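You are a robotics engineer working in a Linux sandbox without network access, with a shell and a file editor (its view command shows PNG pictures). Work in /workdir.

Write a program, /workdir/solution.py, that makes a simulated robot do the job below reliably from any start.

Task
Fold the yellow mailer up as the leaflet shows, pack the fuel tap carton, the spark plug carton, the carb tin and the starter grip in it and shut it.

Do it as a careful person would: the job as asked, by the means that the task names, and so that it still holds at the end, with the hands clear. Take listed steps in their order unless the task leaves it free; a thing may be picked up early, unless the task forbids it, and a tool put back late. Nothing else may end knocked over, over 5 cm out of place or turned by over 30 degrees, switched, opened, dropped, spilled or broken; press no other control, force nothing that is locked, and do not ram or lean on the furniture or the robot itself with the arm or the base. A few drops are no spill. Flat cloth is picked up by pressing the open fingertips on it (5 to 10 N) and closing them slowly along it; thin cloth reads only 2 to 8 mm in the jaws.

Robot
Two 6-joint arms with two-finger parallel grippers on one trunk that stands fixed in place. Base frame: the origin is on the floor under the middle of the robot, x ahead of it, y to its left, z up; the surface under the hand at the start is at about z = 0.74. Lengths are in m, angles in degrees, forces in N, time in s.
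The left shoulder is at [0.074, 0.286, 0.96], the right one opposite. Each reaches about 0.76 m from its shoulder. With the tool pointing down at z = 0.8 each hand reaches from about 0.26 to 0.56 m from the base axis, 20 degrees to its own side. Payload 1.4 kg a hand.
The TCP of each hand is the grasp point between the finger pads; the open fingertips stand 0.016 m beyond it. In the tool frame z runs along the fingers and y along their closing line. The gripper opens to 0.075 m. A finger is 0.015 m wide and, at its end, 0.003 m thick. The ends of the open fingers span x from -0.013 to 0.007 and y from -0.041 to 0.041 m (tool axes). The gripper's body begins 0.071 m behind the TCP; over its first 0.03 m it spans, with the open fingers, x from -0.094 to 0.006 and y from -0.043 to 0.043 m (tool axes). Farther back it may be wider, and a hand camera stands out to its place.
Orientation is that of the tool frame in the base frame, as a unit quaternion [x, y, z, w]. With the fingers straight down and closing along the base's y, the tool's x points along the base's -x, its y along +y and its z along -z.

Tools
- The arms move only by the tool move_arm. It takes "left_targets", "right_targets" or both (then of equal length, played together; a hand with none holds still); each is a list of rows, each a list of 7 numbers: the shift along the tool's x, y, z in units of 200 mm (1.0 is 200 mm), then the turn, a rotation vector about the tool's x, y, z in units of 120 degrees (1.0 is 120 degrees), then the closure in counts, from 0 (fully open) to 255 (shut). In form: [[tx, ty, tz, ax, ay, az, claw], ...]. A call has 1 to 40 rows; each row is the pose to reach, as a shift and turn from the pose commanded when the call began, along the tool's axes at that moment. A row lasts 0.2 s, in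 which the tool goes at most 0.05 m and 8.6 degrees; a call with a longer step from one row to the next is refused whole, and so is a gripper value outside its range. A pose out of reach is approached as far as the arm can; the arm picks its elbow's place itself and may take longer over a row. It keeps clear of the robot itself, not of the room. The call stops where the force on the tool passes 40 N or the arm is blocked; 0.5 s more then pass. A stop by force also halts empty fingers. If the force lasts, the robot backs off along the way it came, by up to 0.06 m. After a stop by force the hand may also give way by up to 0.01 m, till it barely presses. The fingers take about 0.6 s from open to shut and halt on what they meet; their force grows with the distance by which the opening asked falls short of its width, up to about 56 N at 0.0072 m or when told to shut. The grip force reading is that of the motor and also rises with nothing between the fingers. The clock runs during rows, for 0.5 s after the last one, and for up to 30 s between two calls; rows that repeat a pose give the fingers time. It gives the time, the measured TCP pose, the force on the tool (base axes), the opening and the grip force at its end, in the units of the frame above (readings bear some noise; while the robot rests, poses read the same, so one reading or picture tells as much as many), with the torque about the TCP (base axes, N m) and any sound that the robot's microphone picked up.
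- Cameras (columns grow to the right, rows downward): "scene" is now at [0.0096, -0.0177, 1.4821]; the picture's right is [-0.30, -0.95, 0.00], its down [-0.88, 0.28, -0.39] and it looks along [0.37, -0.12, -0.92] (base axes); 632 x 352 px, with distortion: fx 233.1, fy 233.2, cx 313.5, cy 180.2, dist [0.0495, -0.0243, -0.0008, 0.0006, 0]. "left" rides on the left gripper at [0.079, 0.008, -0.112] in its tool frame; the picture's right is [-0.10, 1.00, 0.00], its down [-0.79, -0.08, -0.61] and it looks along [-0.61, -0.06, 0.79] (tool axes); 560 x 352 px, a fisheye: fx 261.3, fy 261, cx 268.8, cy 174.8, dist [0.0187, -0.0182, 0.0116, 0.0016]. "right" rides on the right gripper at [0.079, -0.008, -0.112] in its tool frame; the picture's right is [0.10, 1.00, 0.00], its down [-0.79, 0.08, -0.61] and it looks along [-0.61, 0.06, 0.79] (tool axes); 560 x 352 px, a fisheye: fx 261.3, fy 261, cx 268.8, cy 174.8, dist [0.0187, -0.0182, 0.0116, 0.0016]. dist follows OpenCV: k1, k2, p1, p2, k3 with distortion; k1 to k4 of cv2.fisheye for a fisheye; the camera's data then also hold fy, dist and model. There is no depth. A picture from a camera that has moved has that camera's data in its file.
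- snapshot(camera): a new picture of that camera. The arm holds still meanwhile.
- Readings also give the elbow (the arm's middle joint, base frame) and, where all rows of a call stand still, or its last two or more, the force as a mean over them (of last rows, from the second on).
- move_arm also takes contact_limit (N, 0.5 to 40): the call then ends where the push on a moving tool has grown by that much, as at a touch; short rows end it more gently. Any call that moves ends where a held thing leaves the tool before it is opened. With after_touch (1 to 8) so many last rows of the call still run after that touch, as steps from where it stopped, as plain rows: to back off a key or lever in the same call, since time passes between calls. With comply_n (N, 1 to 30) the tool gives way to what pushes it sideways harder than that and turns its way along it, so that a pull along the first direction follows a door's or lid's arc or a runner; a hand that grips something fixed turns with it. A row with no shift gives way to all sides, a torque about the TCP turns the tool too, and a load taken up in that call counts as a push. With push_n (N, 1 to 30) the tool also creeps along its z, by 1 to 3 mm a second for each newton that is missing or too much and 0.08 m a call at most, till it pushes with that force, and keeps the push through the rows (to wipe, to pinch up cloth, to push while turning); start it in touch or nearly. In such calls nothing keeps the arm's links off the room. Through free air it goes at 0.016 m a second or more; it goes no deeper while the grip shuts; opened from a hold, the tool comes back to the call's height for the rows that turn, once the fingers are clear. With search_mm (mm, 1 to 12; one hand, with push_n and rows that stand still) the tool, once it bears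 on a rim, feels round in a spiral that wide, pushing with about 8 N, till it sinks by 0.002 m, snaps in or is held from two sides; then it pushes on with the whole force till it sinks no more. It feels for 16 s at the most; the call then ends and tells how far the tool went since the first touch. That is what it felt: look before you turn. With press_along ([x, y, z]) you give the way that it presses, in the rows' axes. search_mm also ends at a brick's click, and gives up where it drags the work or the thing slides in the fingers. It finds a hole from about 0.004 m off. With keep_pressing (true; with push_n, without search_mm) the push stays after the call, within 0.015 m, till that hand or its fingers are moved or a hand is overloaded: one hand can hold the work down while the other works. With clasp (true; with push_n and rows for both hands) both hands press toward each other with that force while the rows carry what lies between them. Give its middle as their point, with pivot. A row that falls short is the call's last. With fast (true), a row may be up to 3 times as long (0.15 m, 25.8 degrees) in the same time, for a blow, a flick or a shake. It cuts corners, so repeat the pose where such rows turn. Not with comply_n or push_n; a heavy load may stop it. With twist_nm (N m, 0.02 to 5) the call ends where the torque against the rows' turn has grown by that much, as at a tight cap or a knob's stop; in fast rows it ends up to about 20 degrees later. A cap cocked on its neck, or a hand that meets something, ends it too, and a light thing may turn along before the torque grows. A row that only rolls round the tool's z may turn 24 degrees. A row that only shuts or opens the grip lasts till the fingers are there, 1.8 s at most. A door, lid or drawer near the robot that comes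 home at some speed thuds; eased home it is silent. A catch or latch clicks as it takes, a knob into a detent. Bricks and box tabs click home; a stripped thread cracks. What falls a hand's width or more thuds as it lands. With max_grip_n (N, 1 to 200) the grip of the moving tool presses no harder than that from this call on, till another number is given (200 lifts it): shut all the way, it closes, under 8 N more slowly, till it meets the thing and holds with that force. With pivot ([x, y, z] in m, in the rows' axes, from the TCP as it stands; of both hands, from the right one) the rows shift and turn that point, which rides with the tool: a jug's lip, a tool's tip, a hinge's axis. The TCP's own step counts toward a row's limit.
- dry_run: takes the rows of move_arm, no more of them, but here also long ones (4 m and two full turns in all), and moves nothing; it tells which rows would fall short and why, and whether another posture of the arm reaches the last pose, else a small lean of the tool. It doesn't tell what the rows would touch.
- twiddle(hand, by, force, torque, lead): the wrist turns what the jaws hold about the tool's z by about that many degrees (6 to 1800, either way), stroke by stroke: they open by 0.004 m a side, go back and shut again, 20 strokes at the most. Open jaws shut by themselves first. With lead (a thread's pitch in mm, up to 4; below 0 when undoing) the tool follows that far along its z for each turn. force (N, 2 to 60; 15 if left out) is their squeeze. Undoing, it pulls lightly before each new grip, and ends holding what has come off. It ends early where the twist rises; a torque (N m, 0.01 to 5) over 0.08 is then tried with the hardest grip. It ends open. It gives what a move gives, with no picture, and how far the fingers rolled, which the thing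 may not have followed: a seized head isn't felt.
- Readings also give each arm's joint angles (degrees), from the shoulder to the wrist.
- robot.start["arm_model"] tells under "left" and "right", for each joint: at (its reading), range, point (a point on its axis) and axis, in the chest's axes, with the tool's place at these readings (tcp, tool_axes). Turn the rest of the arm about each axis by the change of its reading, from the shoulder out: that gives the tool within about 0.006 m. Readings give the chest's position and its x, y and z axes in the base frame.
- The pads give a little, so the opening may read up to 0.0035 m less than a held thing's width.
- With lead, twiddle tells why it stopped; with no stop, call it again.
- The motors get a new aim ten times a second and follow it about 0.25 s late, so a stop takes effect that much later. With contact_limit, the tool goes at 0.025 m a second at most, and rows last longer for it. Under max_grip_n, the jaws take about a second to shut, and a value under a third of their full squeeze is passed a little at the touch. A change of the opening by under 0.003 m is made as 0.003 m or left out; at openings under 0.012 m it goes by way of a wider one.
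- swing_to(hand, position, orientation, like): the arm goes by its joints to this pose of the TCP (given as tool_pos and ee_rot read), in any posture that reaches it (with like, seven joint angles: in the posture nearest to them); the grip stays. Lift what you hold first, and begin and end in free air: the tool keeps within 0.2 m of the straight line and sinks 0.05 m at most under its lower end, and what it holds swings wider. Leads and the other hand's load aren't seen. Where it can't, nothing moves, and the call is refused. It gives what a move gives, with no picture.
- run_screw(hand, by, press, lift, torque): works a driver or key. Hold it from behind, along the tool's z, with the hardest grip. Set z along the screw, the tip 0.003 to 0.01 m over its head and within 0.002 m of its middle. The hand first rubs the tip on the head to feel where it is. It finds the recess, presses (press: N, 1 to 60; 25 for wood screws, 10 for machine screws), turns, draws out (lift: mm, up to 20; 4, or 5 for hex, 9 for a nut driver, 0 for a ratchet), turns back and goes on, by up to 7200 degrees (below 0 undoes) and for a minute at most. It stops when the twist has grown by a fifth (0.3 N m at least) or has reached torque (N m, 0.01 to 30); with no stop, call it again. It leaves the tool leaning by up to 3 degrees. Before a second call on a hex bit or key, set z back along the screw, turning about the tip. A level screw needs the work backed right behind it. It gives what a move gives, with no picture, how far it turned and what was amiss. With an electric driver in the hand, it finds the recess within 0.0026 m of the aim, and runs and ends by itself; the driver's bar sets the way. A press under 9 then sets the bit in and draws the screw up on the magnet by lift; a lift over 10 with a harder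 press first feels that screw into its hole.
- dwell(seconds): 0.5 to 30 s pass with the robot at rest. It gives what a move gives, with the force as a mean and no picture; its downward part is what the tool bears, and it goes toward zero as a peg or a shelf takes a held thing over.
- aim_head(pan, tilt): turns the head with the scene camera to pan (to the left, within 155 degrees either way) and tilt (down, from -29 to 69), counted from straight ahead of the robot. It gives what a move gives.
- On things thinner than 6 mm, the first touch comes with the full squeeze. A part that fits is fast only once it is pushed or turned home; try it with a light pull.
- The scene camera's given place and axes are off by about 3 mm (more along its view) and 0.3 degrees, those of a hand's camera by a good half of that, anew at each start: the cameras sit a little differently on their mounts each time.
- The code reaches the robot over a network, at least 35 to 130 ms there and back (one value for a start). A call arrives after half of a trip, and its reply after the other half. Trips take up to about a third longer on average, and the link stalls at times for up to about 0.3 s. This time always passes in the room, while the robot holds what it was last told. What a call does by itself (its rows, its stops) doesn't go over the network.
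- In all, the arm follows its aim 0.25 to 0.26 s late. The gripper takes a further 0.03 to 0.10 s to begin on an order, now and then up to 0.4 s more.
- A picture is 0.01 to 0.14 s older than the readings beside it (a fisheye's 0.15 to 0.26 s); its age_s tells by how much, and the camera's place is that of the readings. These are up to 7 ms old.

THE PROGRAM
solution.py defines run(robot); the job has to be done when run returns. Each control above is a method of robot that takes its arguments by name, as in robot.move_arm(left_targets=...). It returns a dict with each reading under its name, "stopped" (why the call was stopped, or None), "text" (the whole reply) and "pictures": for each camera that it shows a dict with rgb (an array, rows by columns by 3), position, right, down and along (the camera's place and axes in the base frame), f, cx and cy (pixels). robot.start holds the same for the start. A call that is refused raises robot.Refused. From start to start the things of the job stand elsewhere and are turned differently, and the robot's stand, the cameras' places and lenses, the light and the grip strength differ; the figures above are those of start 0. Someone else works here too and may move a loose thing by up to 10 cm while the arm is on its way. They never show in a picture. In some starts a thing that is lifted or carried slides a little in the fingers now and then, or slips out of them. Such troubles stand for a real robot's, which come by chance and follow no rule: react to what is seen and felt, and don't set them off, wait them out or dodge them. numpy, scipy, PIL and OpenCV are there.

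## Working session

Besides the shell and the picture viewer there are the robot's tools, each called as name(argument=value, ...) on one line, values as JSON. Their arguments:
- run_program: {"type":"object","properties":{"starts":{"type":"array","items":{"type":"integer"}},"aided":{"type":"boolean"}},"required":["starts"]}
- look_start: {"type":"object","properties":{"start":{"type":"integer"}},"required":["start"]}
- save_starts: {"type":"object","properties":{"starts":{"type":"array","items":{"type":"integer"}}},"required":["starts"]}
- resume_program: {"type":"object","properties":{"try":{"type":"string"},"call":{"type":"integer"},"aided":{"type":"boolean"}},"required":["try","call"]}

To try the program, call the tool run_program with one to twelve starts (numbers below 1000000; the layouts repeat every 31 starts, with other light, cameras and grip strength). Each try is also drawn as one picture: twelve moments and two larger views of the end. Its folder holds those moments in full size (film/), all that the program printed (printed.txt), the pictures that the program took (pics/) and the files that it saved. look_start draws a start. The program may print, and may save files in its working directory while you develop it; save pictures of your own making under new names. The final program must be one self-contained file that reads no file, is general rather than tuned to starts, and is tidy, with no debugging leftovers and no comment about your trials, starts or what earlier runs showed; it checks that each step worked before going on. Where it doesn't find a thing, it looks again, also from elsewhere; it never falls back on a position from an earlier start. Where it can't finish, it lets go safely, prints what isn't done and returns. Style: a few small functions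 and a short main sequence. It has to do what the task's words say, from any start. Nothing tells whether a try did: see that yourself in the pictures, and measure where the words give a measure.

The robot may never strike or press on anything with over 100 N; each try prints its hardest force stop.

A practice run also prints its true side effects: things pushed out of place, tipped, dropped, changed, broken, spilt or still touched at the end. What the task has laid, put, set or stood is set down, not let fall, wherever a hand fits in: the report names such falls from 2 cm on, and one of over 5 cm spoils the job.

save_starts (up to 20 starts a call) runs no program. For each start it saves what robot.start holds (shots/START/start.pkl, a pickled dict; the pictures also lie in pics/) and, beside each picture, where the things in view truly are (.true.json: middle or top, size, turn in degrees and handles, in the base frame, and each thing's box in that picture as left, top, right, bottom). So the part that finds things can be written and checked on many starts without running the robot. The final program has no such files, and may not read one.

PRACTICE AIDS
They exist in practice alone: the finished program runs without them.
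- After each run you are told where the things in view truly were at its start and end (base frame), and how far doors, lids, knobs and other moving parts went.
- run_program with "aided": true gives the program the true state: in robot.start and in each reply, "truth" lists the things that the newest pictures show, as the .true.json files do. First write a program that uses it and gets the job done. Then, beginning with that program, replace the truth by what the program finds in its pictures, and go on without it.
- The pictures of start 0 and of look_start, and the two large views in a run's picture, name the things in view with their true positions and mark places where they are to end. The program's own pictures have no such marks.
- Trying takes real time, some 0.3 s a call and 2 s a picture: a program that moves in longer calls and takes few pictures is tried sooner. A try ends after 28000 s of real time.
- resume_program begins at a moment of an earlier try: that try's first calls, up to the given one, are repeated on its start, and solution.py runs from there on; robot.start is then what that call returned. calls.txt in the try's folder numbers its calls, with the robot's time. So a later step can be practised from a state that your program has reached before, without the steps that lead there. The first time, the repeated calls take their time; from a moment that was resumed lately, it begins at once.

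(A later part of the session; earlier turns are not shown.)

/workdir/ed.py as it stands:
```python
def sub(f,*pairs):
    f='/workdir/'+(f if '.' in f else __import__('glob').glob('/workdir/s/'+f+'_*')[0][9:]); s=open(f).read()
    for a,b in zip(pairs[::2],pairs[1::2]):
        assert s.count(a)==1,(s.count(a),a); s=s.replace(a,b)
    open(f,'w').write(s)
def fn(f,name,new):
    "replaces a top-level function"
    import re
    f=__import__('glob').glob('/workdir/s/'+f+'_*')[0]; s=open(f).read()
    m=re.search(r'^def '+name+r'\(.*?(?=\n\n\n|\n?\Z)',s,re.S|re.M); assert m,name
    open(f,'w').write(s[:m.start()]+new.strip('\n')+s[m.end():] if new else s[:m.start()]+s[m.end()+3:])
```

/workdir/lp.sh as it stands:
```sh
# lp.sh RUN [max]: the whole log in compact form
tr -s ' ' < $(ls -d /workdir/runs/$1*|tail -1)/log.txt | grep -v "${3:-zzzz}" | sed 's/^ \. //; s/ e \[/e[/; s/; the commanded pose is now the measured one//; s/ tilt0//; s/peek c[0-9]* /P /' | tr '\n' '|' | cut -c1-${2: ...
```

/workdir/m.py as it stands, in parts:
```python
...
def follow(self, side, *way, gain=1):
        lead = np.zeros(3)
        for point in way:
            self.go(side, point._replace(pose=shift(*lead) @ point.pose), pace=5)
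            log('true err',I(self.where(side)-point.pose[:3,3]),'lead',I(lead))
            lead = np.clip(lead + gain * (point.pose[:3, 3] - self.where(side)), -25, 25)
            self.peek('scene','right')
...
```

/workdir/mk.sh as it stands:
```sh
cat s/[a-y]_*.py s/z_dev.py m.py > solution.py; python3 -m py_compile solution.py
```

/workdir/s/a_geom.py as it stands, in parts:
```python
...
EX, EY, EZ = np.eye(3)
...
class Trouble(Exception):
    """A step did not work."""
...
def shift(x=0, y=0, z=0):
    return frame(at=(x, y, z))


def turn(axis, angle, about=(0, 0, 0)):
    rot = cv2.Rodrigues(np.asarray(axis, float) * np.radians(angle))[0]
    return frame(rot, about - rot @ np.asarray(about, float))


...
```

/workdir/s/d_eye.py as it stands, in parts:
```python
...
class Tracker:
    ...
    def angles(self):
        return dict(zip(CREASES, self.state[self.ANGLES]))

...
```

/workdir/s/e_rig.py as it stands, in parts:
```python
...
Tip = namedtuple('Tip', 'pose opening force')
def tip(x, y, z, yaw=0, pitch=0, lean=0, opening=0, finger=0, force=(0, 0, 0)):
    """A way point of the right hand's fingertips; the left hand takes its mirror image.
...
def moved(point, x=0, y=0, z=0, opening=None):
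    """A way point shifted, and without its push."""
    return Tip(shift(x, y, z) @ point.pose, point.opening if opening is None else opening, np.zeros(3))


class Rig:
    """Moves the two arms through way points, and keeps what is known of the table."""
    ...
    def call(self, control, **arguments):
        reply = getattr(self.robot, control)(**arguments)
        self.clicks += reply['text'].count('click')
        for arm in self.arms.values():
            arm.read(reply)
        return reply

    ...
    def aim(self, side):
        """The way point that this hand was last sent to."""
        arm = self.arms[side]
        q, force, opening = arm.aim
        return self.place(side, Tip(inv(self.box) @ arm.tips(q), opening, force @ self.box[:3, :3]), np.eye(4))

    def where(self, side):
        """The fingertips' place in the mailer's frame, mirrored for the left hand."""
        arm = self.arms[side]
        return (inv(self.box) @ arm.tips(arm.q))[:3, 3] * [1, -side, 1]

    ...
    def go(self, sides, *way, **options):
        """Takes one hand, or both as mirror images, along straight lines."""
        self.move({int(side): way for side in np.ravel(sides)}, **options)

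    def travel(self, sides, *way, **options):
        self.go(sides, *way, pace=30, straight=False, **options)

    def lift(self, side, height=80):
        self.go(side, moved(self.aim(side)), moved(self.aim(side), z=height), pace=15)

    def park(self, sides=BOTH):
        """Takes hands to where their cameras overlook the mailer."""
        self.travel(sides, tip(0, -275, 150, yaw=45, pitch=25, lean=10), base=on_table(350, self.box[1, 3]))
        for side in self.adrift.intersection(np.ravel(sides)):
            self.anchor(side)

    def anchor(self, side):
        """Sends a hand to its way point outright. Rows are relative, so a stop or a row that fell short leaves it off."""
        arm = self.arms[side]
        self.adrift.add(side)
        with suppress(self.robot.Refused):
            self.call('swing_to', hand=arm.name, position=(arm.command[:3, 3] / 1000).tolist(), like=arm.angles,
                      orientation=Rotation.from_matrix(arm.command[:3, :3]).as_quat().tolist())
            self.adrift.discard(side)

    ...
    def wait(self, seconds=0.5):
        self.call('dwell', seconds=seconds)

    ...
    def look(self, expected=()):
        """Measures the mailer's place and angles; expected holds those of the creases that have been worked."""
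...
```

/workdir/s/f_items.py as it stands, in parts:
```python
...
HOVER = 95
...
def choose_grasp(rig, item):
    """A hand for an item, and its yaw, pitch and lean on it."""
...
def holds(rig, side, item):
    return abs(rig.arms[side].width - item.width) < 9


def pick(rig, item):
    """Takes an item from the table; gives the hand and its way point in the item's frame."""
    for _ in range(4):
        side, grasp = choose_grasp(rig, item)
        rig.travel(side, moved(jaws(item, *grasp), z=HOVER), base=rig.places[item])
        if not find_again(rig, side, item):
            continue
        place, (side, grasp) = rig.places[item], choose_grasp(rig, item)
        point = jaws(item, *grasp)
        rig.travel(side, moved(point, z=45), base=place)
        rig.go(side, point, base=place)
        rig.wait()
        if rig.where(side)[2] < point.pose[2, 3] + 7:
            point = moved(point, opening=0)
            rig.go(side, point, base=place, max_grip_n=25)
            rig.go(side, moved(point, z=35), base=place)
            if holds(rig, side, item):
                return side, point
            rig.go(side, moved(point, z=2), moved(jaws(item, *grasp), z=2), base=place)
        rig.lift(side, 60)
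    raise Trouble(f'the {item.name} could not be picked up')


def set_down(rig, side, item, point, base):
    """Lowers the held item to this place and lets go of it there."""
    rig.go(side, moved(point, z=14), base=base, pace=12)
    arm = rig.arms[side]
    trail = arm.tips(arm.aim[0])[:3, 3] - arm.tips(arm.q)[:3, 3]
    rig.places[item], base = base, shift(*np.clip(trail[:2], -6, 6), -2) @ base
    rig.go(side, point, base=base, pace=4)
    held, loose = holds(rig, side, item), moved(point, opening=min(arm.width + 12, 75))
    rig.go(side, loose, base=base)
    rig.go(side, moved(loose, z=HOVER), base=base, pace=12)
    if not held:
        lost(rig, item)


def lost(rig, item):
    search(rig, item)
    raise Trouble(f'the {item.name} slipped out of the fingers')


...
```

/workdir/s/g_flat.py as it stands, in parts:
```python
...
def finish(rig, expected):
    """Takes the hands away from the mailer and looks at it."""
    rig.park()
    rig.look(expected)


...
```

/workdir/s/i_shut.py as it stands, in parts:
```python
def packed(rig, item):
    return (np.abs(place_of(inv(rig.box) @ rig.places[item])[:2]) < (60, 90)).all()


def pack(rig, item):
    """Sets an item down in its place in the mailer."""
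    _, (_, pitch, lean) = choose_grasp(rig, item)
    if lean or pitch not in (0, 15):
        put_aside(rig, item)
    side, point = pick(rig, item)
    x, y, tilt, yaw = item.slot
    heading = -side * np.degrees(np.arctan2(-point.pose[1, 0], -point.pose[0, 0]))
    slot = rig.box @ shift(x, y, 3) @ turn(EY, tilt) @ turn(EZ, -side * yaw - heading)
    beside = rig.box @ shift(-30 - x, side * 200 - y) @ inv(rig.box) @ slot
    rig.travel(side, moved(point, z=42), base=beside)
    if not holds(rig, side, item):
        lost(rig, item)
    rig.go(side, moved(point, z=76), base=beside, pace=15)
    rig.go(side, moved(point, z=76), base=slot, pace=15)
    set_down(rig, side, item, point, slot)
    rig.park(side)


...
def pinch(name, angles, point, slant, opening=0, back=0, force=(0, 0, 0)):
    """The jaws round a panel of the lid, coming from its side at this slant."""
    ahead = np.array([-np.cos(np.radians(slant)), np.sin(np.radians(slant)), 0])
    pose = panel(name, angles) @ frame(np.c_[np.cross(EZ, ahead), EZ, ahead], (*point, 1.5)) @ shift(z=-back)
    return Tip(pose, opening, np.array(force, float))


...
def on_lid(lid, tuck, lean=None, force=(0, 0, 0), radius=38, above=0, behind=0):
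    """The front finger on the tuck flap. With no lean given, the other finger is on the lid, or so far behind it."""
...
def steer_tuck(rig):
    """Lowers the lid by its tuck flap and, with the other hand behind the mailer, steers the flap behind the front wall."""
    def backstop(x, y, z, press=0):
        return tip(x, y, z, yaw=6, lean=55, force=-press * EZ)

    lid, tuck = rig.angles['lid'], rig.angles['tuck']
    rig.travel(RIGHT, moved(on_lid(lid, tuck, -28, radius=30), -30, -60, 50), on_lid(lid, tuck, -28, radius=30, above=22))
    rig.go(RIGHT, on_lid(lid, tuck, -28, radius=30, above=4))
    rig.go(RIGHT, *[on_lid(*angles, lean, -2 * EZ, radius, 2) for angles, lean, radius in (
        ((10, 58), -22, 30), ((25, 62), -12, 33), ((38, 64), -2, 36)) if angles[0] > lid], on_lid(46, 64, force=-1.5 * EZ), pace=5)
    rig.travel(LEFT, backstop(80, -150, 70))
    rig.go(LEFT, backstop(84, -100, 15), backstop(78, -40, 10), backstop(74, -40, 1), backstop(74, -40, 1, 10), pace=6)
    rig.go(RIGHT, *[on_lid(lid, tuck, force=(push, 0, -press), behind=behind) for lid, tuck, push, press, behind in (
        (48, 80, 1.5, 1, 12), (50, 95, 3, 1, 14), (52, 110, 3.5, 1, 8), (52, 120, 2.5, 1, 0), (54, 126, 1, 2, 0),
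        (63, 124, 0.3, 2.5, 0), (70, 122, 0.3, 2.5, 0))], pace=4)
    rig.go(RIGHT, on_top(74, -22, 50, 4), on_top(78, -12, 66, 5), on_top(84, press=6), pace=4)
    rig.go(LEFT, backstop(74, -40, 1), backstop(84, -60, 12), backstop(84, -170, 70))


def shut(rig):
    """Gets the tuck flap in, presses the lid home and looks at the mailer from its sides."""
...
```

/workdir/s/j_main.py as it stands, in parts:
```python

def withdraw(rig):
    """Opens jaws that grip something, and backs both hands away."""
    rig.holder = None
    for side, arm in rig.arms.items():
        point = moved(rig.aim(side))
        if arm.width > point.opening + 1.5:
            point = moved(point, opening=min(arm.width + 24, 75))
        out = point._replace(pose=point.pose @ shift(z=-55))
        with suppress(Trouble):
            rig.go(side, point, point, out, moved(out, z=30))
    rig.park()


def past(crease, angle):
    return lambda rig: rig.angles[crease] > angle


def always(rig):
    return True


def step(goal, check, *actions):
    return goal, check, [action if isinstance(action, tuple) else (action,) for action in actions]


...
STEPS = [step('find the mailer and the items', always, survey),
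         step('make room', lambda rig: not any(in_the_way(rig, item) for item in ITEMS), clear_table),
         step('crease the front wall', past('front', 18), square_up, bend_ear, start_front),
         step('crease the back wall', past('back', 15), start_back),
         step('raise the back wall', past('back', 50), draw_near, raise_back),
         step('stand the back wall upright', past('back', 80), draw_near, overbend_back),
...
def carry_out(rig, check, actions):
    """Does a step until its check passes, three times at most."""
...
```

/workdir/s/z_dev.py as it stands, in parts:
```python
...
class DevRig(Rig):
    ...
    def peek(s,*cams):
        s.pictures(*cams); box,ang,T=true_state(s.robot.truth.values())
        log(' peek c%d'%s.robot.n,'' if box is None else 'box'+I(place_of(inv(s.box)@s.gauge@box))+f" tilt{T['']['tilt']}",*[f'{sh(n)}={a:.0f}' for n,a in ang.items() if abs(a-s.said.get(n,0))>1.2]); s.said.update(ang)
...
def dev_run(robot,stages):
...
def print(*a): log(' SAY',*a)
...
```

```bash
cd /workdir; sh lp.sh 077 6000 '^ \. ' | sed 's/true err//g; s/box\[[^]]*\]//g'; tail -14 runs/077_start0/log.txt | tr -s ' ' | tr '\n' '|'
```

```text
resume dt 0.0| look0 c354 [441 44 1] err[0 0 1] mis0.02 tuck=-1 LFe=92/100 LBe=103 Lo=19/18 Lt=8/10 Li=4/9| look1 c363 [442 44 1] err[1 0 0] mis0.06 LFe=92/100 LBe=104/96 Lo=45/44 Lt=-3/1 Li=-1/1|== 13 raise the left wall c364 t808| [-4 2 -2] lead [0 0 0]| P  Lt=16 Li=13 Lo=91| [-5 0 -4] lead [3 -1 1]| P  Lt=36| [-4 -2 -4] lead [6 -1 4]| P  Lt=50| [-4 -5 -6] lead [9 0 7]| P  Lt=68| [-2 -2 1] lead [12 4 10]| P  Lt=77 Li=9| [0 -2 5] lead [13 5 10]| P  Lt=87| [2 -1 2] lead [13 6 6]| P  Lt=98| [2 0 3] lead [12 6 5]| P  Li=20 LFe=99| TEXT 401 stopped in row 2 (left hand): the held thing left the tool| [3 0 0] lead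 [10 6 3]| P  Li=35 Lt=99 LFe=96 LBe=94| [2 0 -3] lead [8 6 3]| P  Li=52 LFe=94| [1 3 0] lead [7 6 5]| P  Li=61| SAY test| look2 c423 [442 43 1] err[2 1 0] mis0.06 LFe=79/90 LBe=6/90 Lo=149/52 Lt=-14/59 Li=-13/36| [-6 4 -3] lead [0 0 0]| P  Lo=69| [-6 0 -8] lead [4 -3 2]| P  Lo=68| [-6 -3 -6] lead [9 -3 8]| P  Lt=61| [-4 -7 -6] lead [13 -1 12]| P  Li=38 Lt=65 Lo=71| [-4 -1 1] lead [16 4 16]| P  Lt=59 Li=36 Lo=90| [1 -1 4] lead [19 5 16]| P  Lt=63| [3 -1 3] lead [18 6 13]| P  Li=40 Lt=69| [3 0 1] lead [16 6 10]| P  Li=44 Lt=79| [2 -1 0] lead [14 7 10]| P  Li=48 Lt=88| [1 1 0] lead [13 7 10]| P  Li=53 Lt=96| [1 3 2] lead [12 6 9]| P  Li=63| TEXT 474 heard: click, click| look3 c481 [444 41 1] err[2 1 0] mis0.09 front=86/90 back=90 LFe=77/90 LBe=6 Lo=85/90 Lt=77/83 Li=113/97| look4 c485 [442 40 1] err[1 0 0] mis0.05 LBe=90|== 14 roll the left wall in c486 t950|

true err [1 1 0] lead [13 7 10]| peek c467 box[-2 -2 0] tilt0 Li=53 Lt=96| . 468 L [4 -92 32] e [-11 -4 -8] w 24|true err [1 3 2] lead [12 6 9]| peek c471 box[-2 -2 0] tilt0 Li=63| . 472 L [-8 -106 21] e [4 2 7] w 10| . 473 L [-8 -105 22] e [4 0 4] w 9| TEXT 474 heard: click, click| . 474 L [-8 -105 16] e [3 1 0] w 9| . 475 L [-8 -105 100] e [-1 -1 -3] w 30| . 476 R [-8 -105 100] e [0 -2 -4] w 30| look3 c481 [444 41 1] err[2 1 0] mis0.09 front=86/90 back=90 LFe=77/90 LBe=6 Lo=85/90 Lt=77/83 Li=113/97| look4 c485 [442 40 1] err[1 0 0] mis0.05 LBe=90|== 14 roll the left wall in c486 t950|
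```

```bash
cd /workdir
cat > m.py <<'E'
FROM='071_start14'
def flatten_wing(rig, side):
    def hold(opening, press=0):
        return tip(-25, -105, 36, pitch=35, opening=opening, force=-press * EZ)

    def straddle(y, front, opening, push=0):
        pose = pinch('lid', {'lid': rig.angles['lid']}, (203, y), 80).pose @ shift(0, front)
        return Tip(turn(EZ, -18, pose[:3, 3]) @ pose @ shift(0, -opening / 2), opening, push * EY)

    rig.travel(-side, moved(hold(30), -40, 0, 70))
    rig.go(-side, hold(30), hold(0), hold(0, 10), max_grip_n=20)
    rig.look()
    rig.travel(side, straddle(-165, 32, 50))
    for p in (straddle(-125, 32, 50), straddle(-110, 32, 50, 0.5), straddle(-97, 32, 50, 2.5), straddle(-66, 32, 45, 2.5),
           straddle(-64, 7, 18)):
        rig.go(side,p,pace=5); rig.peek('scene','left','right')
    rig.wait(4)
    rig.go(side, straddle(-70, 52, 72), straddle(-140, 52, 72))
    rig.go(-side, hold(0), hold(30), moved(hold(30), -40, 0, 70))
    finish(rig, {('wing', side): 92, 'lid': rig.angles['lid']})
def views(rig):
    for p in (tip(-110, 0, 215, pitch=25), tip(-80, 0, 240, pitch=5), tip(-60,0,260,pitch=10,opening=75)):
        rig.travel(RIGHT, p); rig.look({('wing', 1): 92, ('wing', -1): 53, 'lid': -6,'tuck':55})
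S2=STEPS[:21]+[step('x',always,(flatten_wing,1)),step('v',always,views)]
def run(robot): dev_run(robot,S2)
E
sh mk.sh
```

```text
(no output)
```

resume_program(try="071_start14", call=540, aided=true)

```text
start 14: the program ran to its end; ended at 1213 s after 56 calls; force stops 2, the hardest at 40 N; side effects: none; picture: runs/078_start14/film.png
truly, at the start (base frame, m): yellow mailer middle [0.463, -0.017, 0.741], turned -2.0 degrees; fuel tap carton middle [0.383, -0.252, 0.751], turned -1.0 degrees; yellow mailer inside top [0.463, -0.013, 0.743], turned -2.0 degrees; spark plug carton middle [0.207, 0.263, 0.751], turned 37.0 degrees; carb tin middle [0.475, -0.263, 0.749], turned 67.0 degrees; starter grip middle [0.427, 0.416, 0.749], turned 110.0 degrees; yellow mailer left front ear middle [0.325, -0.109, 0.741], turned to -0.0 degrees (shut 90.0, open 0.0); yellow mailer left outer wall middle [0.323, -0.012, 0.741], turned to 0.0 degrees (shut 90.0, open 0.0); yellow mailer left wall top middle [0.288, -0.011, 0.741], turned to 0.0 degrees (shut 90.0, open 0.0); yellow mailer left inner wall middle [0.254, -0.01, 0.741], turned to 0.0 degrees (shut 90.0, open 0.0); yellow mailer front wall middle [0.46, -0.115, 0.741], turned to 0.0 degrees (shut 90.0, open 0.0); yellow mailer left lid wing middle [0.349, 0.183, 0.741], turned to 0.0 degrees (shut 90.0, open 0.0); yellow mailer left back ear middle [0.332, 0.084, 0.741], turned to 0.0 degrees (shut 90.0, open 0.0); yellow mailer lid middle [0.469, 0.177, 0.741], turned to 0.0 degrees (shut 90.0, open 0.0); yellow mailer back wall middle [0.466, 0.081, 0.741], turned to -0.0 degrees (shut 90.0, open 0.0); yellow mailer tuck flap middle [0.472, 0.27, 0.741], turned to -0.0 degrees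 (shut 90.0, open 0.0)
truly, at the end (base frame, m): yellow mailer middle [0.415, -0.007, 0.741], turned -90.0 degrees; fuel tap carton middle [0.433, -0.049, 0.754], turned 90.0 degrees; yellow mailer inside top [0.419, -0.007, 0.743], turned -90.0 degrees; spark plug carton middle [0.396, -0.017, 0.767], turned -86.0 degrees; carb tin middle [0.382, -0.058, 0.752], turned 66.0 degrees; starter grip middle [0.438, 0.03, 0.752], turned 89.0 degrees; yellow mailer tuck flap middle [0.484, -0.007, 0.952], turned to 55.7 degrees (shut 90.0, open 0.0); yellow mailer lid middle [0.493, -0.007, 0.869], turned to -8.6 degrees (shut 90.0, open 0.0); yellow mailer left lid wing middle [0.47, 0.094, 0.874], turned to 80.3 degrees (shut 90.0, open 0.0); yellow mailer left wall top middle [0.415, 0.098, 0.805], turned to 80.5 degrees (shut 90.0, open 0.0); yellow mailer right lid wing middle [0.476, -0.118, 0.873], turned to 53.2 degrees (shut 90.0, open 0.0); yellow mailer left outer wall middle [0.415, 0.101, 0.773], turned to 89.6 degrees (shut 90.0, open 0.0); yellow mailer left inner wall middle [0.415, 0.094, 0.775], turned to 98.8 degrees (shut 90.0, open 0.0); yellow mailer front wall middle [0.349, -0.008, 0.773], turned to 89.6 degrees (shut 90.0, open 0.0); yellow mailer right wall top middle [0.416, -0.112, 0.805], turned to 82.7 degrees (shut 90.0, open 0.0); yellow mailer right inner wall middle [0.416, -0.109, 0.774], turned to 96.6 degrees (shut 90.0, open 0.0)
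truly, parts that move: yellow mailer left front ear turns from 90 (shut) to 0 (open) degrees: -0 at the start, -0 to 167.8 on the way, 89.6 at the end; yellow mailer left outer wall turns from 90 (shut) to 0 (open) degrees: 0 at the start, -6.2 to 90.5 on the way, 89.6 at the end; yellow mailer left wall top turns from 90 (shut) to 0 (open) degrees: 0 at the start, -0.2 to 94 on the way, 80.5 at the end; yellow mailer left inner wall turns from 90 (shut) to 0 (open) degrees: 0 at the start, -1 to 108.4 on the way, 98.8 at the end; yellow mailer front wall turns from 90 (shut) to 0 (open) degrees: 0 at the start, 0 to 92.1 on the way, 89.6 at the end; yellow mailer left lid wing turns from 90 (shut) to 0 (open) degrees: 0 at the start, -9.4 to 171.6 on the way, 80.3 at the end; yellow mailer left back ear turns from 90 (shut) to 0 (open) degrees: 0 at the start, -23.1 to 154.1 on the way, 89.6 at the end; yellow mailer lid turns from 90 (shut) to 0 (open) degrees: 0 at the start, -22.3 to 7.1 on the way, -8.6 at the end
```

```bash
cd /workdir; sh lp.sh 078; ls runs/078*/pics | tr '\n' ' '
```

```text
resume dt 0.0|542 R [-25 -105 36]e[-2 0 -1] w 9| look0 c545 [418 -4 1] err[1 0 0] mis0.09 tuck=53 Lw=59/53|547 L [73 -133 138]e[0 0 3] w 50| P box[-1 0 0] Lt=80|552 L [73 -118 138]e[1 -2 3] w 50| P box[-1 0 0] Lw=68|557 L [73 -105 138]e[-1 1 3] w 50| P box[-1 0 0] Lw=95|562 L [70 -73 139]e[-5 3 3] w 44| P box[-1 0 -1] Lw=138 tuck=56|567 L [82 -67 137]e[-2 0 3] w 29| P box[-1 0 -1] Lw=172|573 L [63 -151 140]e[-2 0 -3] w 72|574 R [-65 -105 106]e[0 -1 -3] w 30| look1 c579 [418 -4 1] err[1 -1 1] mis0.07 lid=-6/-9 Lw=89/80|== 21 x c580 t1201| look2 c585 [417 -4 1] err[1 -1 0] mis0.05 lid=-10/-9 tuck=63/56 Lw=85/80 Rw=54/53| look3 c590 [418 -4 1] err[1 0 0] mis0.08 lid=-8/-9 tuck=60/56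 Lw=87/80 Rw=60/53| look4 c595 [418 -4 1] err[1 -1 0] mis0.08 lid=-10/-9 tuck=62/56 Lw=85/80 Rw=59/53|== 22 v c596 t1213|

601_scene.json 601_scene.png 602_left.json 602_left.png 606_scene.json 606_scene.png 607_left.json 607_left.png 608_right.json 608_right.png 611_scene.json 611_scene.png 612_left.json 612_left.png 613_right.json 613_right.png 616_scene.json 616_scene.png 617_left.json 617_left.png 618_right.json 618_right.png 621_scene.json 621_scene.png 622_left.json 622_left.png 623_right.json 623_right.png 626_scene.json 626_scene.png 627_left.json 627_left.png 628_right.json 628_right.png 634_scene.json 634_scene.png 635_left.json 635_left.png 636_right.json 636_right.png 640_scene.json 640_scene.png 641_left.json 641_left.png 642_right.json 642_right.png 645_scene.json 645_scene.png 646_left.json 646_left.png 647_right.json 647_right.png 650_scene.json 650_scene.png 651_left.json 651_left.png 652_right.json 652_right.png 
```

```bash
cd /workdir; python3 - <<'E'
from ed import *
sub('i','''    rig.go(side, straddle(-70, 52, 72), straddle(-140, 52, 72))
''','''    rig.go(side, straddle(-66, 28, 45), straddle(-140, 28, 50), pace=5)
''','''    finish(rig, {('wing', side): 92, 'lid\'''','''    finish(rig, {('wing', side): 97, 'lid\'''',
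'''    rig.go(RIGHT, *[on_lid(*angles, lean, -2 * EZ, radius, 2) for angles, lean, radius in (
        ((10, 58), -22, 30), ((25, 62), -12, 33), ((38, 64), -2, 36)) if angles[0] > lid], on_lid(46, 64, force=-1.5 * EZ), pace=5)
''','''    for angle, bend, lean, radius in ((10, 58, -22, 30), (25, 62, -12, 33), (32, 63, -7, 35), (39, 64, -2, 36), (46, 64, None, 38)):
        if angle > min(lid, 45):
            rig.go(RIGHT, on_lid(angle, bend, lean, -1.8 * EZ, radius, 1), pace=5)
            if rig.where(RIGHT)[2] > rig.aim(RIGHT).pose[2, 3] + 16:
                raise Trouble('the lid does not come down')
''')
E
cat > m.py <<'E'
FROM='071_start14'
def run(robot): dev_run(robot,STEPS)
E
sh mk.sh
```

```text
(no output)
```

resume_program(try="071_start14", call=540, aided=true)

```text
start 14: the program ran to its end; ended at 1317 s after 58 calls; force stops 0; side effects: none; picture: runs/079_start14/film.png
truly, at the start (base frame, m): yellow mailer middle [0.463, -0.017, 0.741], turned -2.0 degrees; fuel tap carton middle [0.383, -0.252, 0.751], turned -1.0 degrees; yellow mailer inside top [0.463, -0.013, 0.743], turned -2.0 degrees; spark plug carton middle [0.207, 0.263, 0.751], turned 37.0 degrees; carb tin middle [0.475, -0.263, 0.749], turned 67.0 degrees; starter grip middle [0.427, 0.416, 0.749], turned 110.0 degrees; yellow mailer left front ear middle [0.325, -0.109, 0.741], turned to -0.0 degrees (shut 90.0, open 0.0); yellow mailer left outer wall middle [0.323, -0.012, 0.741], turned to 0.0 degrees (shut 90.0, open 0.0); yellow mailer left wall top middle [0.288, -0.011, 0.741], turned to 0.0 degrees (shut 90.0, open 0.0); yellow mailer left inner wall middle [0.254, -0.01, 0.741], turned to 0.0 degrees (shut 90.0, open 0.0); yellow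 mailer front wall middle [0.46, -0.115, 0.741], turned to 0.0 degrees (shut 90.0, open 0.0); yellow mailer left lid wing middle [0.349, 0.183, 0.741], turned to 0.0 degrees (shut 90.0, open 0.0); yellow mailer left back ear middle [0.332, 0.084, 0.741], turned to 0.0 degrees (shut 90.0, open 0.0); yellow mailer lid middle [0.469, 0.177, 0.741], turned to 0.0 degrees (shut 90.0, open 0.0); yellow mailer back wall middle [0.466, 0.081, 0.741], turned to -0.0 degrees (shut 90.0, open 0.0); yellow mailer tuck flap middle [0.472, 0.27, 0.741], turned to -0.0 degrees (shut 90.0, open 0.0)
truly, at the end (base frame, m): yellow mailer left wall top middle [0.415, 0.096, 0.805], turned to 80.6 degrees (shut 90.0, open 0.0); yellow mailer right wall top middle [0.419, -0.115, 0.805], turned to 82.7 degrees (shut 90.0, open 0.0); yellow mailer left outer wall middle [0.415, 0.099, 0.773], turned to 89.6 degrees (shut 90.0, open 0.0); yellow mailer left lid wing middle [0.415, 0.085, 0.779], turned to 96.6 degrees (shut 90.0, open 0.0); yellow mailer left inner wall middle [0.415, 0.092, 0.775], turned to 98.7 degrees (shut 90.0, open 0.0); yellow mailer right outer wall middle [0.419, -0.118, 0.773], turned to 89.6 degrees (shut 90.0, open 0.0); yellow mailer right lid wing middle [0.418, -0.103, 0.779], turned to 97.2 degrees (shut 90.0, open 0.0); yellow mailer right inner wall middle [0.419, -0.111, 0.774], turned to 96.6 degrees (shut 90.0, open 0.0); yellow mailer lid middle [0.418, -0.009, 0.802], turned to 91.0 degrees (shut 90.0, open 0.0); yellow mailer back wall middle [0.483, -0.008, 0.773], turned to 91.0 degrees (shut 90.0, open 0.0); yellow mailer front wall middle [0.35, -0.011, 0.773], turned to 89.4 degrees (shut 90.0, open 0.0); mailer leaflet middle [0.716,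 -0.354, 0.873], turned -89.0 degrees
truly, parts that move: yellow mailer left front ear turns from 90 (shut) to 0 (open) degrees: -0 at the start, -0 to -0 on the way, -0 at the end; yellow mailer left outer wall turns from 90 (shut) to 0 (open) degrees: 0 at the start, 0 to 89.9 on the way, 89.6 at the end; yellow mailer left wall top turns from 90 (shut) to 0 (open) degrees: 0 at the start, 0 to 80.9 on the way, 80.6 at the end; yellow mailer left inner wall turns from 90 (shut) to 0 (open) degrees: 0 at the start, 0 to 99.5 on the way, 98.7 at the end; yellow mailer front wall turns from 90 (shut) to 0 (open) degrees: 0 at the start, 0 to 89.6 on the way, 89.4 at the end; yellow mailer left lid wing turns from 90 (shut) to 0 (open) degrees: 0 at the start, 0 to 168.6 on the way, 96.6 at the end; yellow mailer left back ear turns from 90 (shut) to 0 (open) degrees: 0 at the start, 0 to 0 on the way, 0 at the end; yellow mailer lid turns from 90 (shut) to 0 (open) degrees: 0 at the start, -11.5 to 91 on the way, 91 at the end
```

```bash
cd /workdir; sh lp.sh 079
```

```text
resume dt 0.0|542 R [-25 -105 36]e[-2 0 -1] w 9| look0 c545 [418 -4 1] err[1 -1 0] mis0.10 Lw=59/53|547 L [83 -67 137]e[-2 0 4] w 26|549 L [77 -148 137]e[-1 1 -4] w 48|550 R [-65 -105 106]e[0 -1 -2] w 30| look1 c555 [417 -5 1] err[1 -1 -1] mis0.06 lid=-10 Lw=104/97|== 21 fold in the left wing c556 t1192|558 L [-25 -105 36]e[-2 0 -1] w 9| look2 c561 [419 -7 1] err[1 0 0] mis0.08 Lw=104/97 Rw=60|563 R [85 -67 136]e[-2 -1 4] w 25|565 R [79 -148 137]e[-1 1 -2] w 51|566 L [-65 -105 106]e[0 -1 -2] w 30| look3 c571 [418 -7 1] err[1 0 0] mis0.07 lid=-9 Lw=105/97 Rw=107/98|== 22 fold in the right wing c572 t1230|574 R [103 38 233]e[1 0 -1] w 68|575 R [55 38 221]e[4 0 0] w 68|576 R [18 38 197]e[7 -1 5] w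 68|577 R [2 38 182]e[6 -1 4] w 68|578 R [-11 38 165]e[3 0 3] w 68|579 R [-26 38 141]e[3 0 6] w 65|581 L [74 -40 1]e[1 -3 -3] w 0| TEXT 582 stopped in row 21 (right hand): the held thing left the tool|swing 583 0.7 |swing 584 0.8 |586 R [-31 38 88]e[-8 0 -4] w 38|587 R [-57 38 75]e[1 -6 -8] w 70|588 L [84 -170 70]e[-2 1 -2] w 0|589 R [-58 38 64]e[-2 -8 -5] w 70|591 R [-58 38 136]e[0 -2 -3] w 70| look4 c597 [419 -6 1] err[0 -1 0] mis0.02 lid=88/91 tuck=94 Rw=92/97|== 23 shut the lid c598 t1317|
```

```bash
cd /workdir; python3 - <<'E'
from ed import *
sub('e','''        reply = getattr(self.robot, control)(**arguments)
''','''        try:
            reply = getattr(self.robot, control)(**arguments)
        except self.robot.Refused as refusal:
            raise Trouble(f'{control} was refused: {refusal}') from refusal
''','''        with suppress(self.robot.Refused):''','''        with suppress(Trouble):''')
sub('f','''            if holds(rig, side, item):
                return side, point
''','''            if holds(rig, side, item):
                rig.load = side, item, point
                return side, point
''','''    rig.go(side, loose, base=base)
    rig.go(side, moved(loose, z=HOVER)''','''    rig.load = None
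    rig.go(side, loose, base=base)
    rig.go(side, moved(loose, z=HOVER)''','''def lost(rig, item):
''','''def lost(rig, item):
    rig.load = None
''')
sub('i','''    _, (_, pitch, lean) = choose_grasp(rig, item)
''','''    if packed(rig, item):
        return
    _, (_, pitch, lean) = choose_grasp(rig, item)
''')
fn('j','withdraw','''
def withdraw(rig):
    """Puts back what a hand carries, opens jaws that grip something, and backs both hands away."""
    rig.holder = None
    if rig.load:
        side, item, point = rig.load
        with suppress(Trouble):
            rig.lift(side, 40)
            rig.travel(side, moved(point, z=76), base=rig.places[item])
            set_down(rig, side, item, point, rig.places[item])
        rig.load = None
    for side, arm in rig.arms.items():
        point = moved(rig.aim(side))
        if arm.width > point.opening + 1.5:
            point = moved(point, opening=min(arm.width + 24, 75))
        out = point._replace(pose=point.pose @ shift(z=-55))
        with suppress(Trouble):
            rig.go(side, point, point, out, moved(out, z=30))
    with suppress(Trouble):
        rig.park()
''')
open('s/j_main.py','a').write('''

def run(robot):
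    rig = Rig(robot)
    for number, (_, check, actions) in enumerate(STEPS):
        if not carry_out(rig, check, actions):
            withdraw(rig)
            print('Not done:', ', '.join(goal for goal, _, _ in STEPS[number:]))
            return
    print('The mailer is folded, packed and shut.')
''')
E
echo 'def run(robot): dev_run(robot,STEPS)' > m.py; sh mk.sh
```

```text
(no output)
```

run_program(starts=[1,2,3,5,7,8,9,10,11,12,13,15], aided=true)

```text
start 1: the program ran to its end; ended at 1322 s after 605 calls; force stops 0; side effects: none; picture: runs/080_start1/film.png
truly, at the start (base frame, m): yellow mailer middle [0.438, -0.121, 0.741], turned -61.0 degrees; fuel tap carton middle [0.428, -0.42, 0.751], turned 70.0 degrees; yellow mailer inside top [0.441, -0.119, 0.743], turned -61.0 degrees; spark plug carton middle [0.565, 0.249, 0.751], turned 67.0 degrees; carb tin middle [0.675, -0.349, 0.749], turned 90.0 degrees; starter grip middle [0.436, 0.194, 0.749], turned -48.0 degrees; yellow mailer left inner wall middle [0.338, 0.063, 0.741], turned to 0.0 degrees (shut 90.0, open 0.0); yellow mailer left wall top middle [0.354, 0.033, 0.741], turned to 0.0 degrees (shut 90.0, open 0.0); yellow mailer left front ear middle [0.288, -0.049, 0.741], turned to -0.0 degrees (shut 90.0, open 0.0); yellow mailer left outer wall middle [0.371, 0.002, 0.741], turned to 0.0 degrees (shut 90.0, open 0.0); yellow mailer front wall middle [0.352, -0.168, 0.741], turned to 0.0 degrees (shut 90.0, open 0.0); yellow mailer right front ear middle [0.417, -0.286, 0.741], turned to -0.0 degrees (shut 90.0, open 0.0); yellow mailer left back ear middle [0.458, 0.044, 0.741], turned to 0.0 degrees (shut 90.0, open 0.0); yellow mailer right outer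 wall middle [0.505, -0.244, 0.741], turned to 0.0 degrees (shut 90.0, open 0.0); yellow mailer right wall top middle [0.521, -0.275, 0.741], turned to 0.0 degrees (shut 90.0, open 0.0); yellow mailer right inner wall middle [0.538, -0.305, 0.741], turned to 0.0 degrees (shut 90.0, open 0.0)
truly, at the end (base frame, m): yellow mailer left wall top middle [0.416, 0.104, 0.805], turned to 81.6 degrees (shut 90.0, open 0.0); yellow mailer right wall top middle [0.423, -0.106, 0.805], turned to 83.1 degrees (shut 90.0, open 0.0); yellow mailer left outer wall middle [0.416, 0.108, 0.773], turned to 89.6 degrees (shut 90.0, open 0.0); yellow mailer left lid wing middle [0.416, 0.093, 0.779], turned to 96.7 degrees (shut 90.0, open 0.0); yellow mailer right outer wall middle [0.423, -0.109, 0.773], turned to 89.6 degrees (shut 90.0, open 0.0); yellow mailer right lid wing middle [0.423, -0.095, 0.779], turned to 97.6 degrees (shut 90.0, open 0.0); yellow mailer left inner wall middle [0.416, 0.101, 0.774], turned to 97.7 degrees (shut 90.0, open 0.0); yellow mailer right inner wall middle [0.423, -0.102, 0.774], turned to 96.2 degrees (shut 90.0, open 0.0); yellow mailer lid middle [0.42, -0.001, 0.802], turned to 91.0 degrees (shut 90.0, open 0.0); yellow mailer back wall middle [0.486, 0.001, 0.773], turned to 91.0 degrees (shut 90.0, open 0.0); yellow mailer front wall middle [0.353, -0.003, 0.773], turned to 89.3 degrees (shut 90.0, open 0.0)
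truly, parts that move: yellow mailer left inner wall turns from 90 (shut) to 0 (open) degrees: 0 at the start, 0 to 109.6 on the way, 97.7 at the end; yellow mailer left wall top turns from 90 (shut) to 0 (open) degrees: 0 at the start, -0.2 to 99.2 on the way, 81.6 at the end; yellow mailer left front ear turns from 90 (shut) to 0 (open) degrees: -0 at the start, -0 to 169.3 on the way, 89.6 at the end; yellow mailer left outer wall turns from 90 (shut) to 0 (open) degrees: 0 at the start, -5.2 to 90.5 on the way, 89.6 at the end; yellow mailer front wall turns from 90 (shut) to 0 (open) degrees: 0 at the start, 0 to 92 on the way, 89.3 at the end; yellow mailer right front ear turns from 90 (shut) to 0 (open) degrees: -0 at the start, -0 to 171.1 on the way, 89.7 at the end; yellow mailer left back ear turns from 90 (shut) to 0 (open) degrees: 0 at the start, -27.8 to 156.3 on the way, 89.6 at the end; yellow mailer right outer wall turns from 90 (shut) to 0 (open) degrees: 0 at the start, -0.1 to 90.8 on the way, 89.6 at the end

start 2: the program ran to its end; ended at 1024 s after 468 calls; force stops 0; side effects: none; picture: runs/080_start2/film.png
truly, at the start (base frame, m): yellow mailer middle [0.373, -0.084, 0.741], turned -84.0 degrees; fuel tap carton middle [0.281, -0.361, 0.751], turned 70.0 degrees; yellow mailer inside top [0.377, -0.084, 0.743], turned -84.0 degrees; spark plug carton middle [0.504, 0.267, 0.751], turned 80.0 degrees; carb tin middle [0.51, -0.311, 0.749], turned -6.0 degrees; starter grip middle [0.5, 0.134, 0.749], turned -55.0 degrees; yellow mailer left wall top middle [0.354, 0.09, 0.741], turned to 0.0 degrees (shut 90.0, open 0.0); yellow mailer left inner wall middle [0.351, 0.124, 0.741], turned to 0.0 degrees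 (shut 90.0, open 0.0); yellow mailer right front ear middle [0.292, -0.229, 0.741], turned to -0.0 degrees (shut 90.0, open 0.0); yellow mailer left outer wall middle [0.358, 0.055, 0.741], turned to 0.0 degrees (shut 90.0, open 0.0); yellow mailer right outer wall middle [0.389, -0.223, 0.741], turned to 0.0 degrees (shut 90.0, open 0.0); yellow mailer right wall top middle [0.392, -0.258, 0.741], turned to 0.0 degrees (shut 90.0, open 0.0); yellow mailer left front ear middle [0.262, 0.039, 0.741], turned to -0.0 degrees (shut 90.0, open 0.0); yellow mailer right inner wall middle [0.396, -0.292, 0.741], turned to 0.0 degrees (shut 90.0, open 0.0); yellow mailer front wall middle [0.276, -0.095, 0.741], turned to 0.0 degrees (shut 90.0, open 0.0); yellow mailer left back ear middle [0.455, 0.06, 0.741], turned to 0.0 degrees (shut 90.0, open 0.0)
truly, at the end (base frame, m): yellow mailer middle [0.491, 0.012, 0.741], turned -90.0 degrees; fuel tap carton middle [0.329, -0.454, 0.751], turned 1.0 degrees; yellow mailer inside top [0.495, 0.012, 0.743], turned -90.0 degrees; spark plug carton middle [0.324, 0.453, 0.751], turned 0.0 degrees; carb tin middle [0.443, -0.454, 0.749], turned -7.0 degrees; starter grip middle [0.443, 0.453, 0.749], turned 2.0 degrees; yellow mailer left front ear middle [0.43, 0.119, 0.784], turned to 87.7 degrees (shut 90.0, open 0.0); yellow mailer left inner wall middle [0.491, 0.222, 0.742], turned to 0.1 degrees (shut 90.0, open 0.0); yellow mailer right wall top middle [0.491, -0.136, 0.794], turned to 29.4 degrees (shut 90.0, open 0.0); yellow mailer right front ear middle [0.43, -0.093, 0.784], turned to 89.4 degrees (shut 90.0, open 0.0); yellow mailer left wall top middle [0.491, 0.187, 0.742], turned to -0.2 degrees (shut 90.0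, open 0.0); yellow mailer right inner wall middle [0.491, -0.108, 0.81], turned to 74.3 degrees (shut 90.0, open 0.0); yellow mailer left outer wall middle [0.491, 0.152, 0.742], turned to 0.3 degrees (shut 90.0, open 0.0); yellow mailer right outer wall middle [0.491, -0.116, 0.766], turned to 51.2 degrees (shut 90.0, open 0.0); yellow mailer left lid wing middle [0.571, 0.133, 0.87], turned to 7.1 degrees (shut 90.0, open 0.0); yellow mailer left back ear middle [0.532, 0.116, 0.775], turned to 92.6 degrees (shut 90.0, open 0.0)
truly, parts that move: yellow mailer left wall top turns from 90 (shut) to 0 (open) degrees: 0 at the start, -0.2 to 4.8 on the way, -0.2 at the end; yellow mailer left inner wall turns from 90 (shut) to 0 (open) degrees: 0 at the start, 0 to 1.2 on the way, 0.1 at the end; yellow mailer right front ear turns from 90 (shut) to 0 (open) degrees: -0 at the start, -0 to 170.7 on the way, 89.4 at the end; yellow mailer left outer wall turns from 90 (shut) to 0 (open) degrees: 0 at the start, -6.1 to 3.7 on the way, 0.3 at the end; yellow mailer right outer wall turns from 90 (shut) to 0 (open) degrees: 0 at the start, -0.1 to 90.7 on the way, 51.2 at the end; yellow mailer right wall top turns from 90 (shut) to 0 (open) degrees: 0 at the start, -0.7 to 74.7 on the way, 29.4 at the end; yellow mailer left front ear turns from 90 (shut) to 0 (open) degrees: -0 at the start, -0 to 170.2 on the way, 87.7 at the end; yellow mailer right inner wall turns from 90 (shut) to 0 (open) degrees: 0 at the start, 0 to 127.1 on the way, 74.3 at the end

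start 3: the program ran to its end; ended at 1246 s after 596 calls; force stops 0; side effects: none; picture: runs/080_start3/film.png
truly, at the start (base frame, m): yellow mailer middle [0.414, 0.027, 0.741], turned -107.0 degrees; fuel tap carton middle [0.448, -0.223, 0.751], turned -123.0 degrees; yellow mailer inside top [0.418, 0.025, 0.743], turned -107.0 degrees; spark plug carton middle [0.263, 0.239, 0.751], turned 169.0 degrees; carb tin middle [0.449, -0.455, 0.749], turned -157.0 degrees; starter grip middle [0.363, 0.335, 0.749], turned 174.0 degrees; yellow mailer front wall middle [0.32, 0.055, 0.741], turned to 0.0 degrees (shut 90.0, open 0.0); yellow mailer left front ear middle [0.36, 0.183, 0.741], turned to -0.0 degrees (shut 90.0, open 0.0); yellow mailer left outer wall middle [0.454, 0.161, 0.741], turned to 0.0 degrees (shut 90.0, open 0.0); yellow mailer left wall top middle [0.464, 0.194, 0.741], turned to 0.0 degrees (shut 90.0, open 0.0); yellow mailer right front ear middle [0.282, -0.075, 0.741], turned to -0.0 degrees (shut 90.0, open 0.0); yellow mailer left inner wall middle [0.474, 0.227, 0.741], turned to 0.0 degrees (shut 90.0, open 0.0); yellow mailer back wall middle [0.508, -0.001, 0.741], turned to -0.0 degrees (shut 90.0, open 0.0); yellow mailer right outer wall middle [0.374, -0.108, 0.741], turned to 0.0 degrees (shut 90.0, open 0.0); yellow mailer left back ear middle [0.545, 0.128, 0.741], turned to 0.0 degrees (shut 90.0, open 0.0); yellow mailer right wall top middle [0.364, -0.141, 0.741], turned to 0.0 degrees (shut 90.0, open 0.0)
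truly, at the end (base frame, m): yellow mailer right wall top middle [0.418, -0.107, 0.805], turned to 84.1 degrees (shut 90.0, open 0.0); yellow mailer left wall top middle [0.416, 0.103, 0.805], turned to 81.2 degrees (shut 90.0, open 0.0); yellow mailer right outer wall middle [0.418, -0.11, 0.773], turned to 89.6 degrees (shut 90.0, open 0.0); yellow mailer right lid wing middle [0.418, -0.096, 0.779], turned to 96.1 degrees (shut 90.0, open 0.0); yellow mailer left outer wall middle [0.416, 0.107, 0.773], turned to 89.6 degrees (shut 90.0, open 0.0); yellow mailer left lid wing middle [0.415, 0.092, 0.779], turned to 98.2 degrees (shut 90.0, open 0.0); yellow mailer right inner wall middle [0.418, -0.103, 0.774], turned to 95.2 degrees (shut 90.0, open 0.0); yellow mailer left inner wall middle [0.416, 0.1, 0.775], turned to 98.1 degrees (shut 90.0, open 0.0); yellow mailer lid middle [0.417, -0.002, 0.802], turned to 91.0 degrees (shut 90.0, open 0.0); yellow mailer back wall middle [0.483, -0.001, 0.773], turned to 91.0 degrees (shut 90.0, open 0.0); yellow mailer front wall middle [0.35, -0.003, 0.773], turned to 89.3 degrees (shut 90.0, open 0.0); mailer leaflet middle [0.738, -0.405, 0.873], turned -100.0 degrees
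truly, parts that move: yellow mailer front wall turns from 90 (shut) to 0 (open) degrees: 0 at the start, 0 to 92 on the way, 89.3 at the end; yellow mailer left front ear turns from 90 (shut) to 0 (open) degrees: -0 at the start, -0 to 167.9 on the way, 89.6 at the end; yellow mailer left outer wall turns from 90 (shut) to 0 (open) degrees: 0 at the start, -7.3 to 90.5 on the way, 89.6 at the end; yellow mailer left wall top turns from 90 (shut) to 0 (open) degrees: 0 at the start, -0.2 to 99.1 on the way, 81.2 at the end; yellow mailer right front ear turns from 90 (shut) to 0 (open) degrees: -0 at the start, -0 to 172 on the way, 89.6 at the end; yellow mailer left inner wall turns from 90 (shut) to 0 (open) degrees: 0 at the start, 0 to 111.2 on the way, 98.1 at the end; yellow mailer back wall turns from 90 (shut) to 0 (open) degrees: -0 at the start, -2.8 to 147 on the way, 91 at the end; yellow mailer right outer wall turns from 90 (shut) to 0 (open) degrees: 0 at the start, 0 to 90.8 on the way, 89.6 at the end

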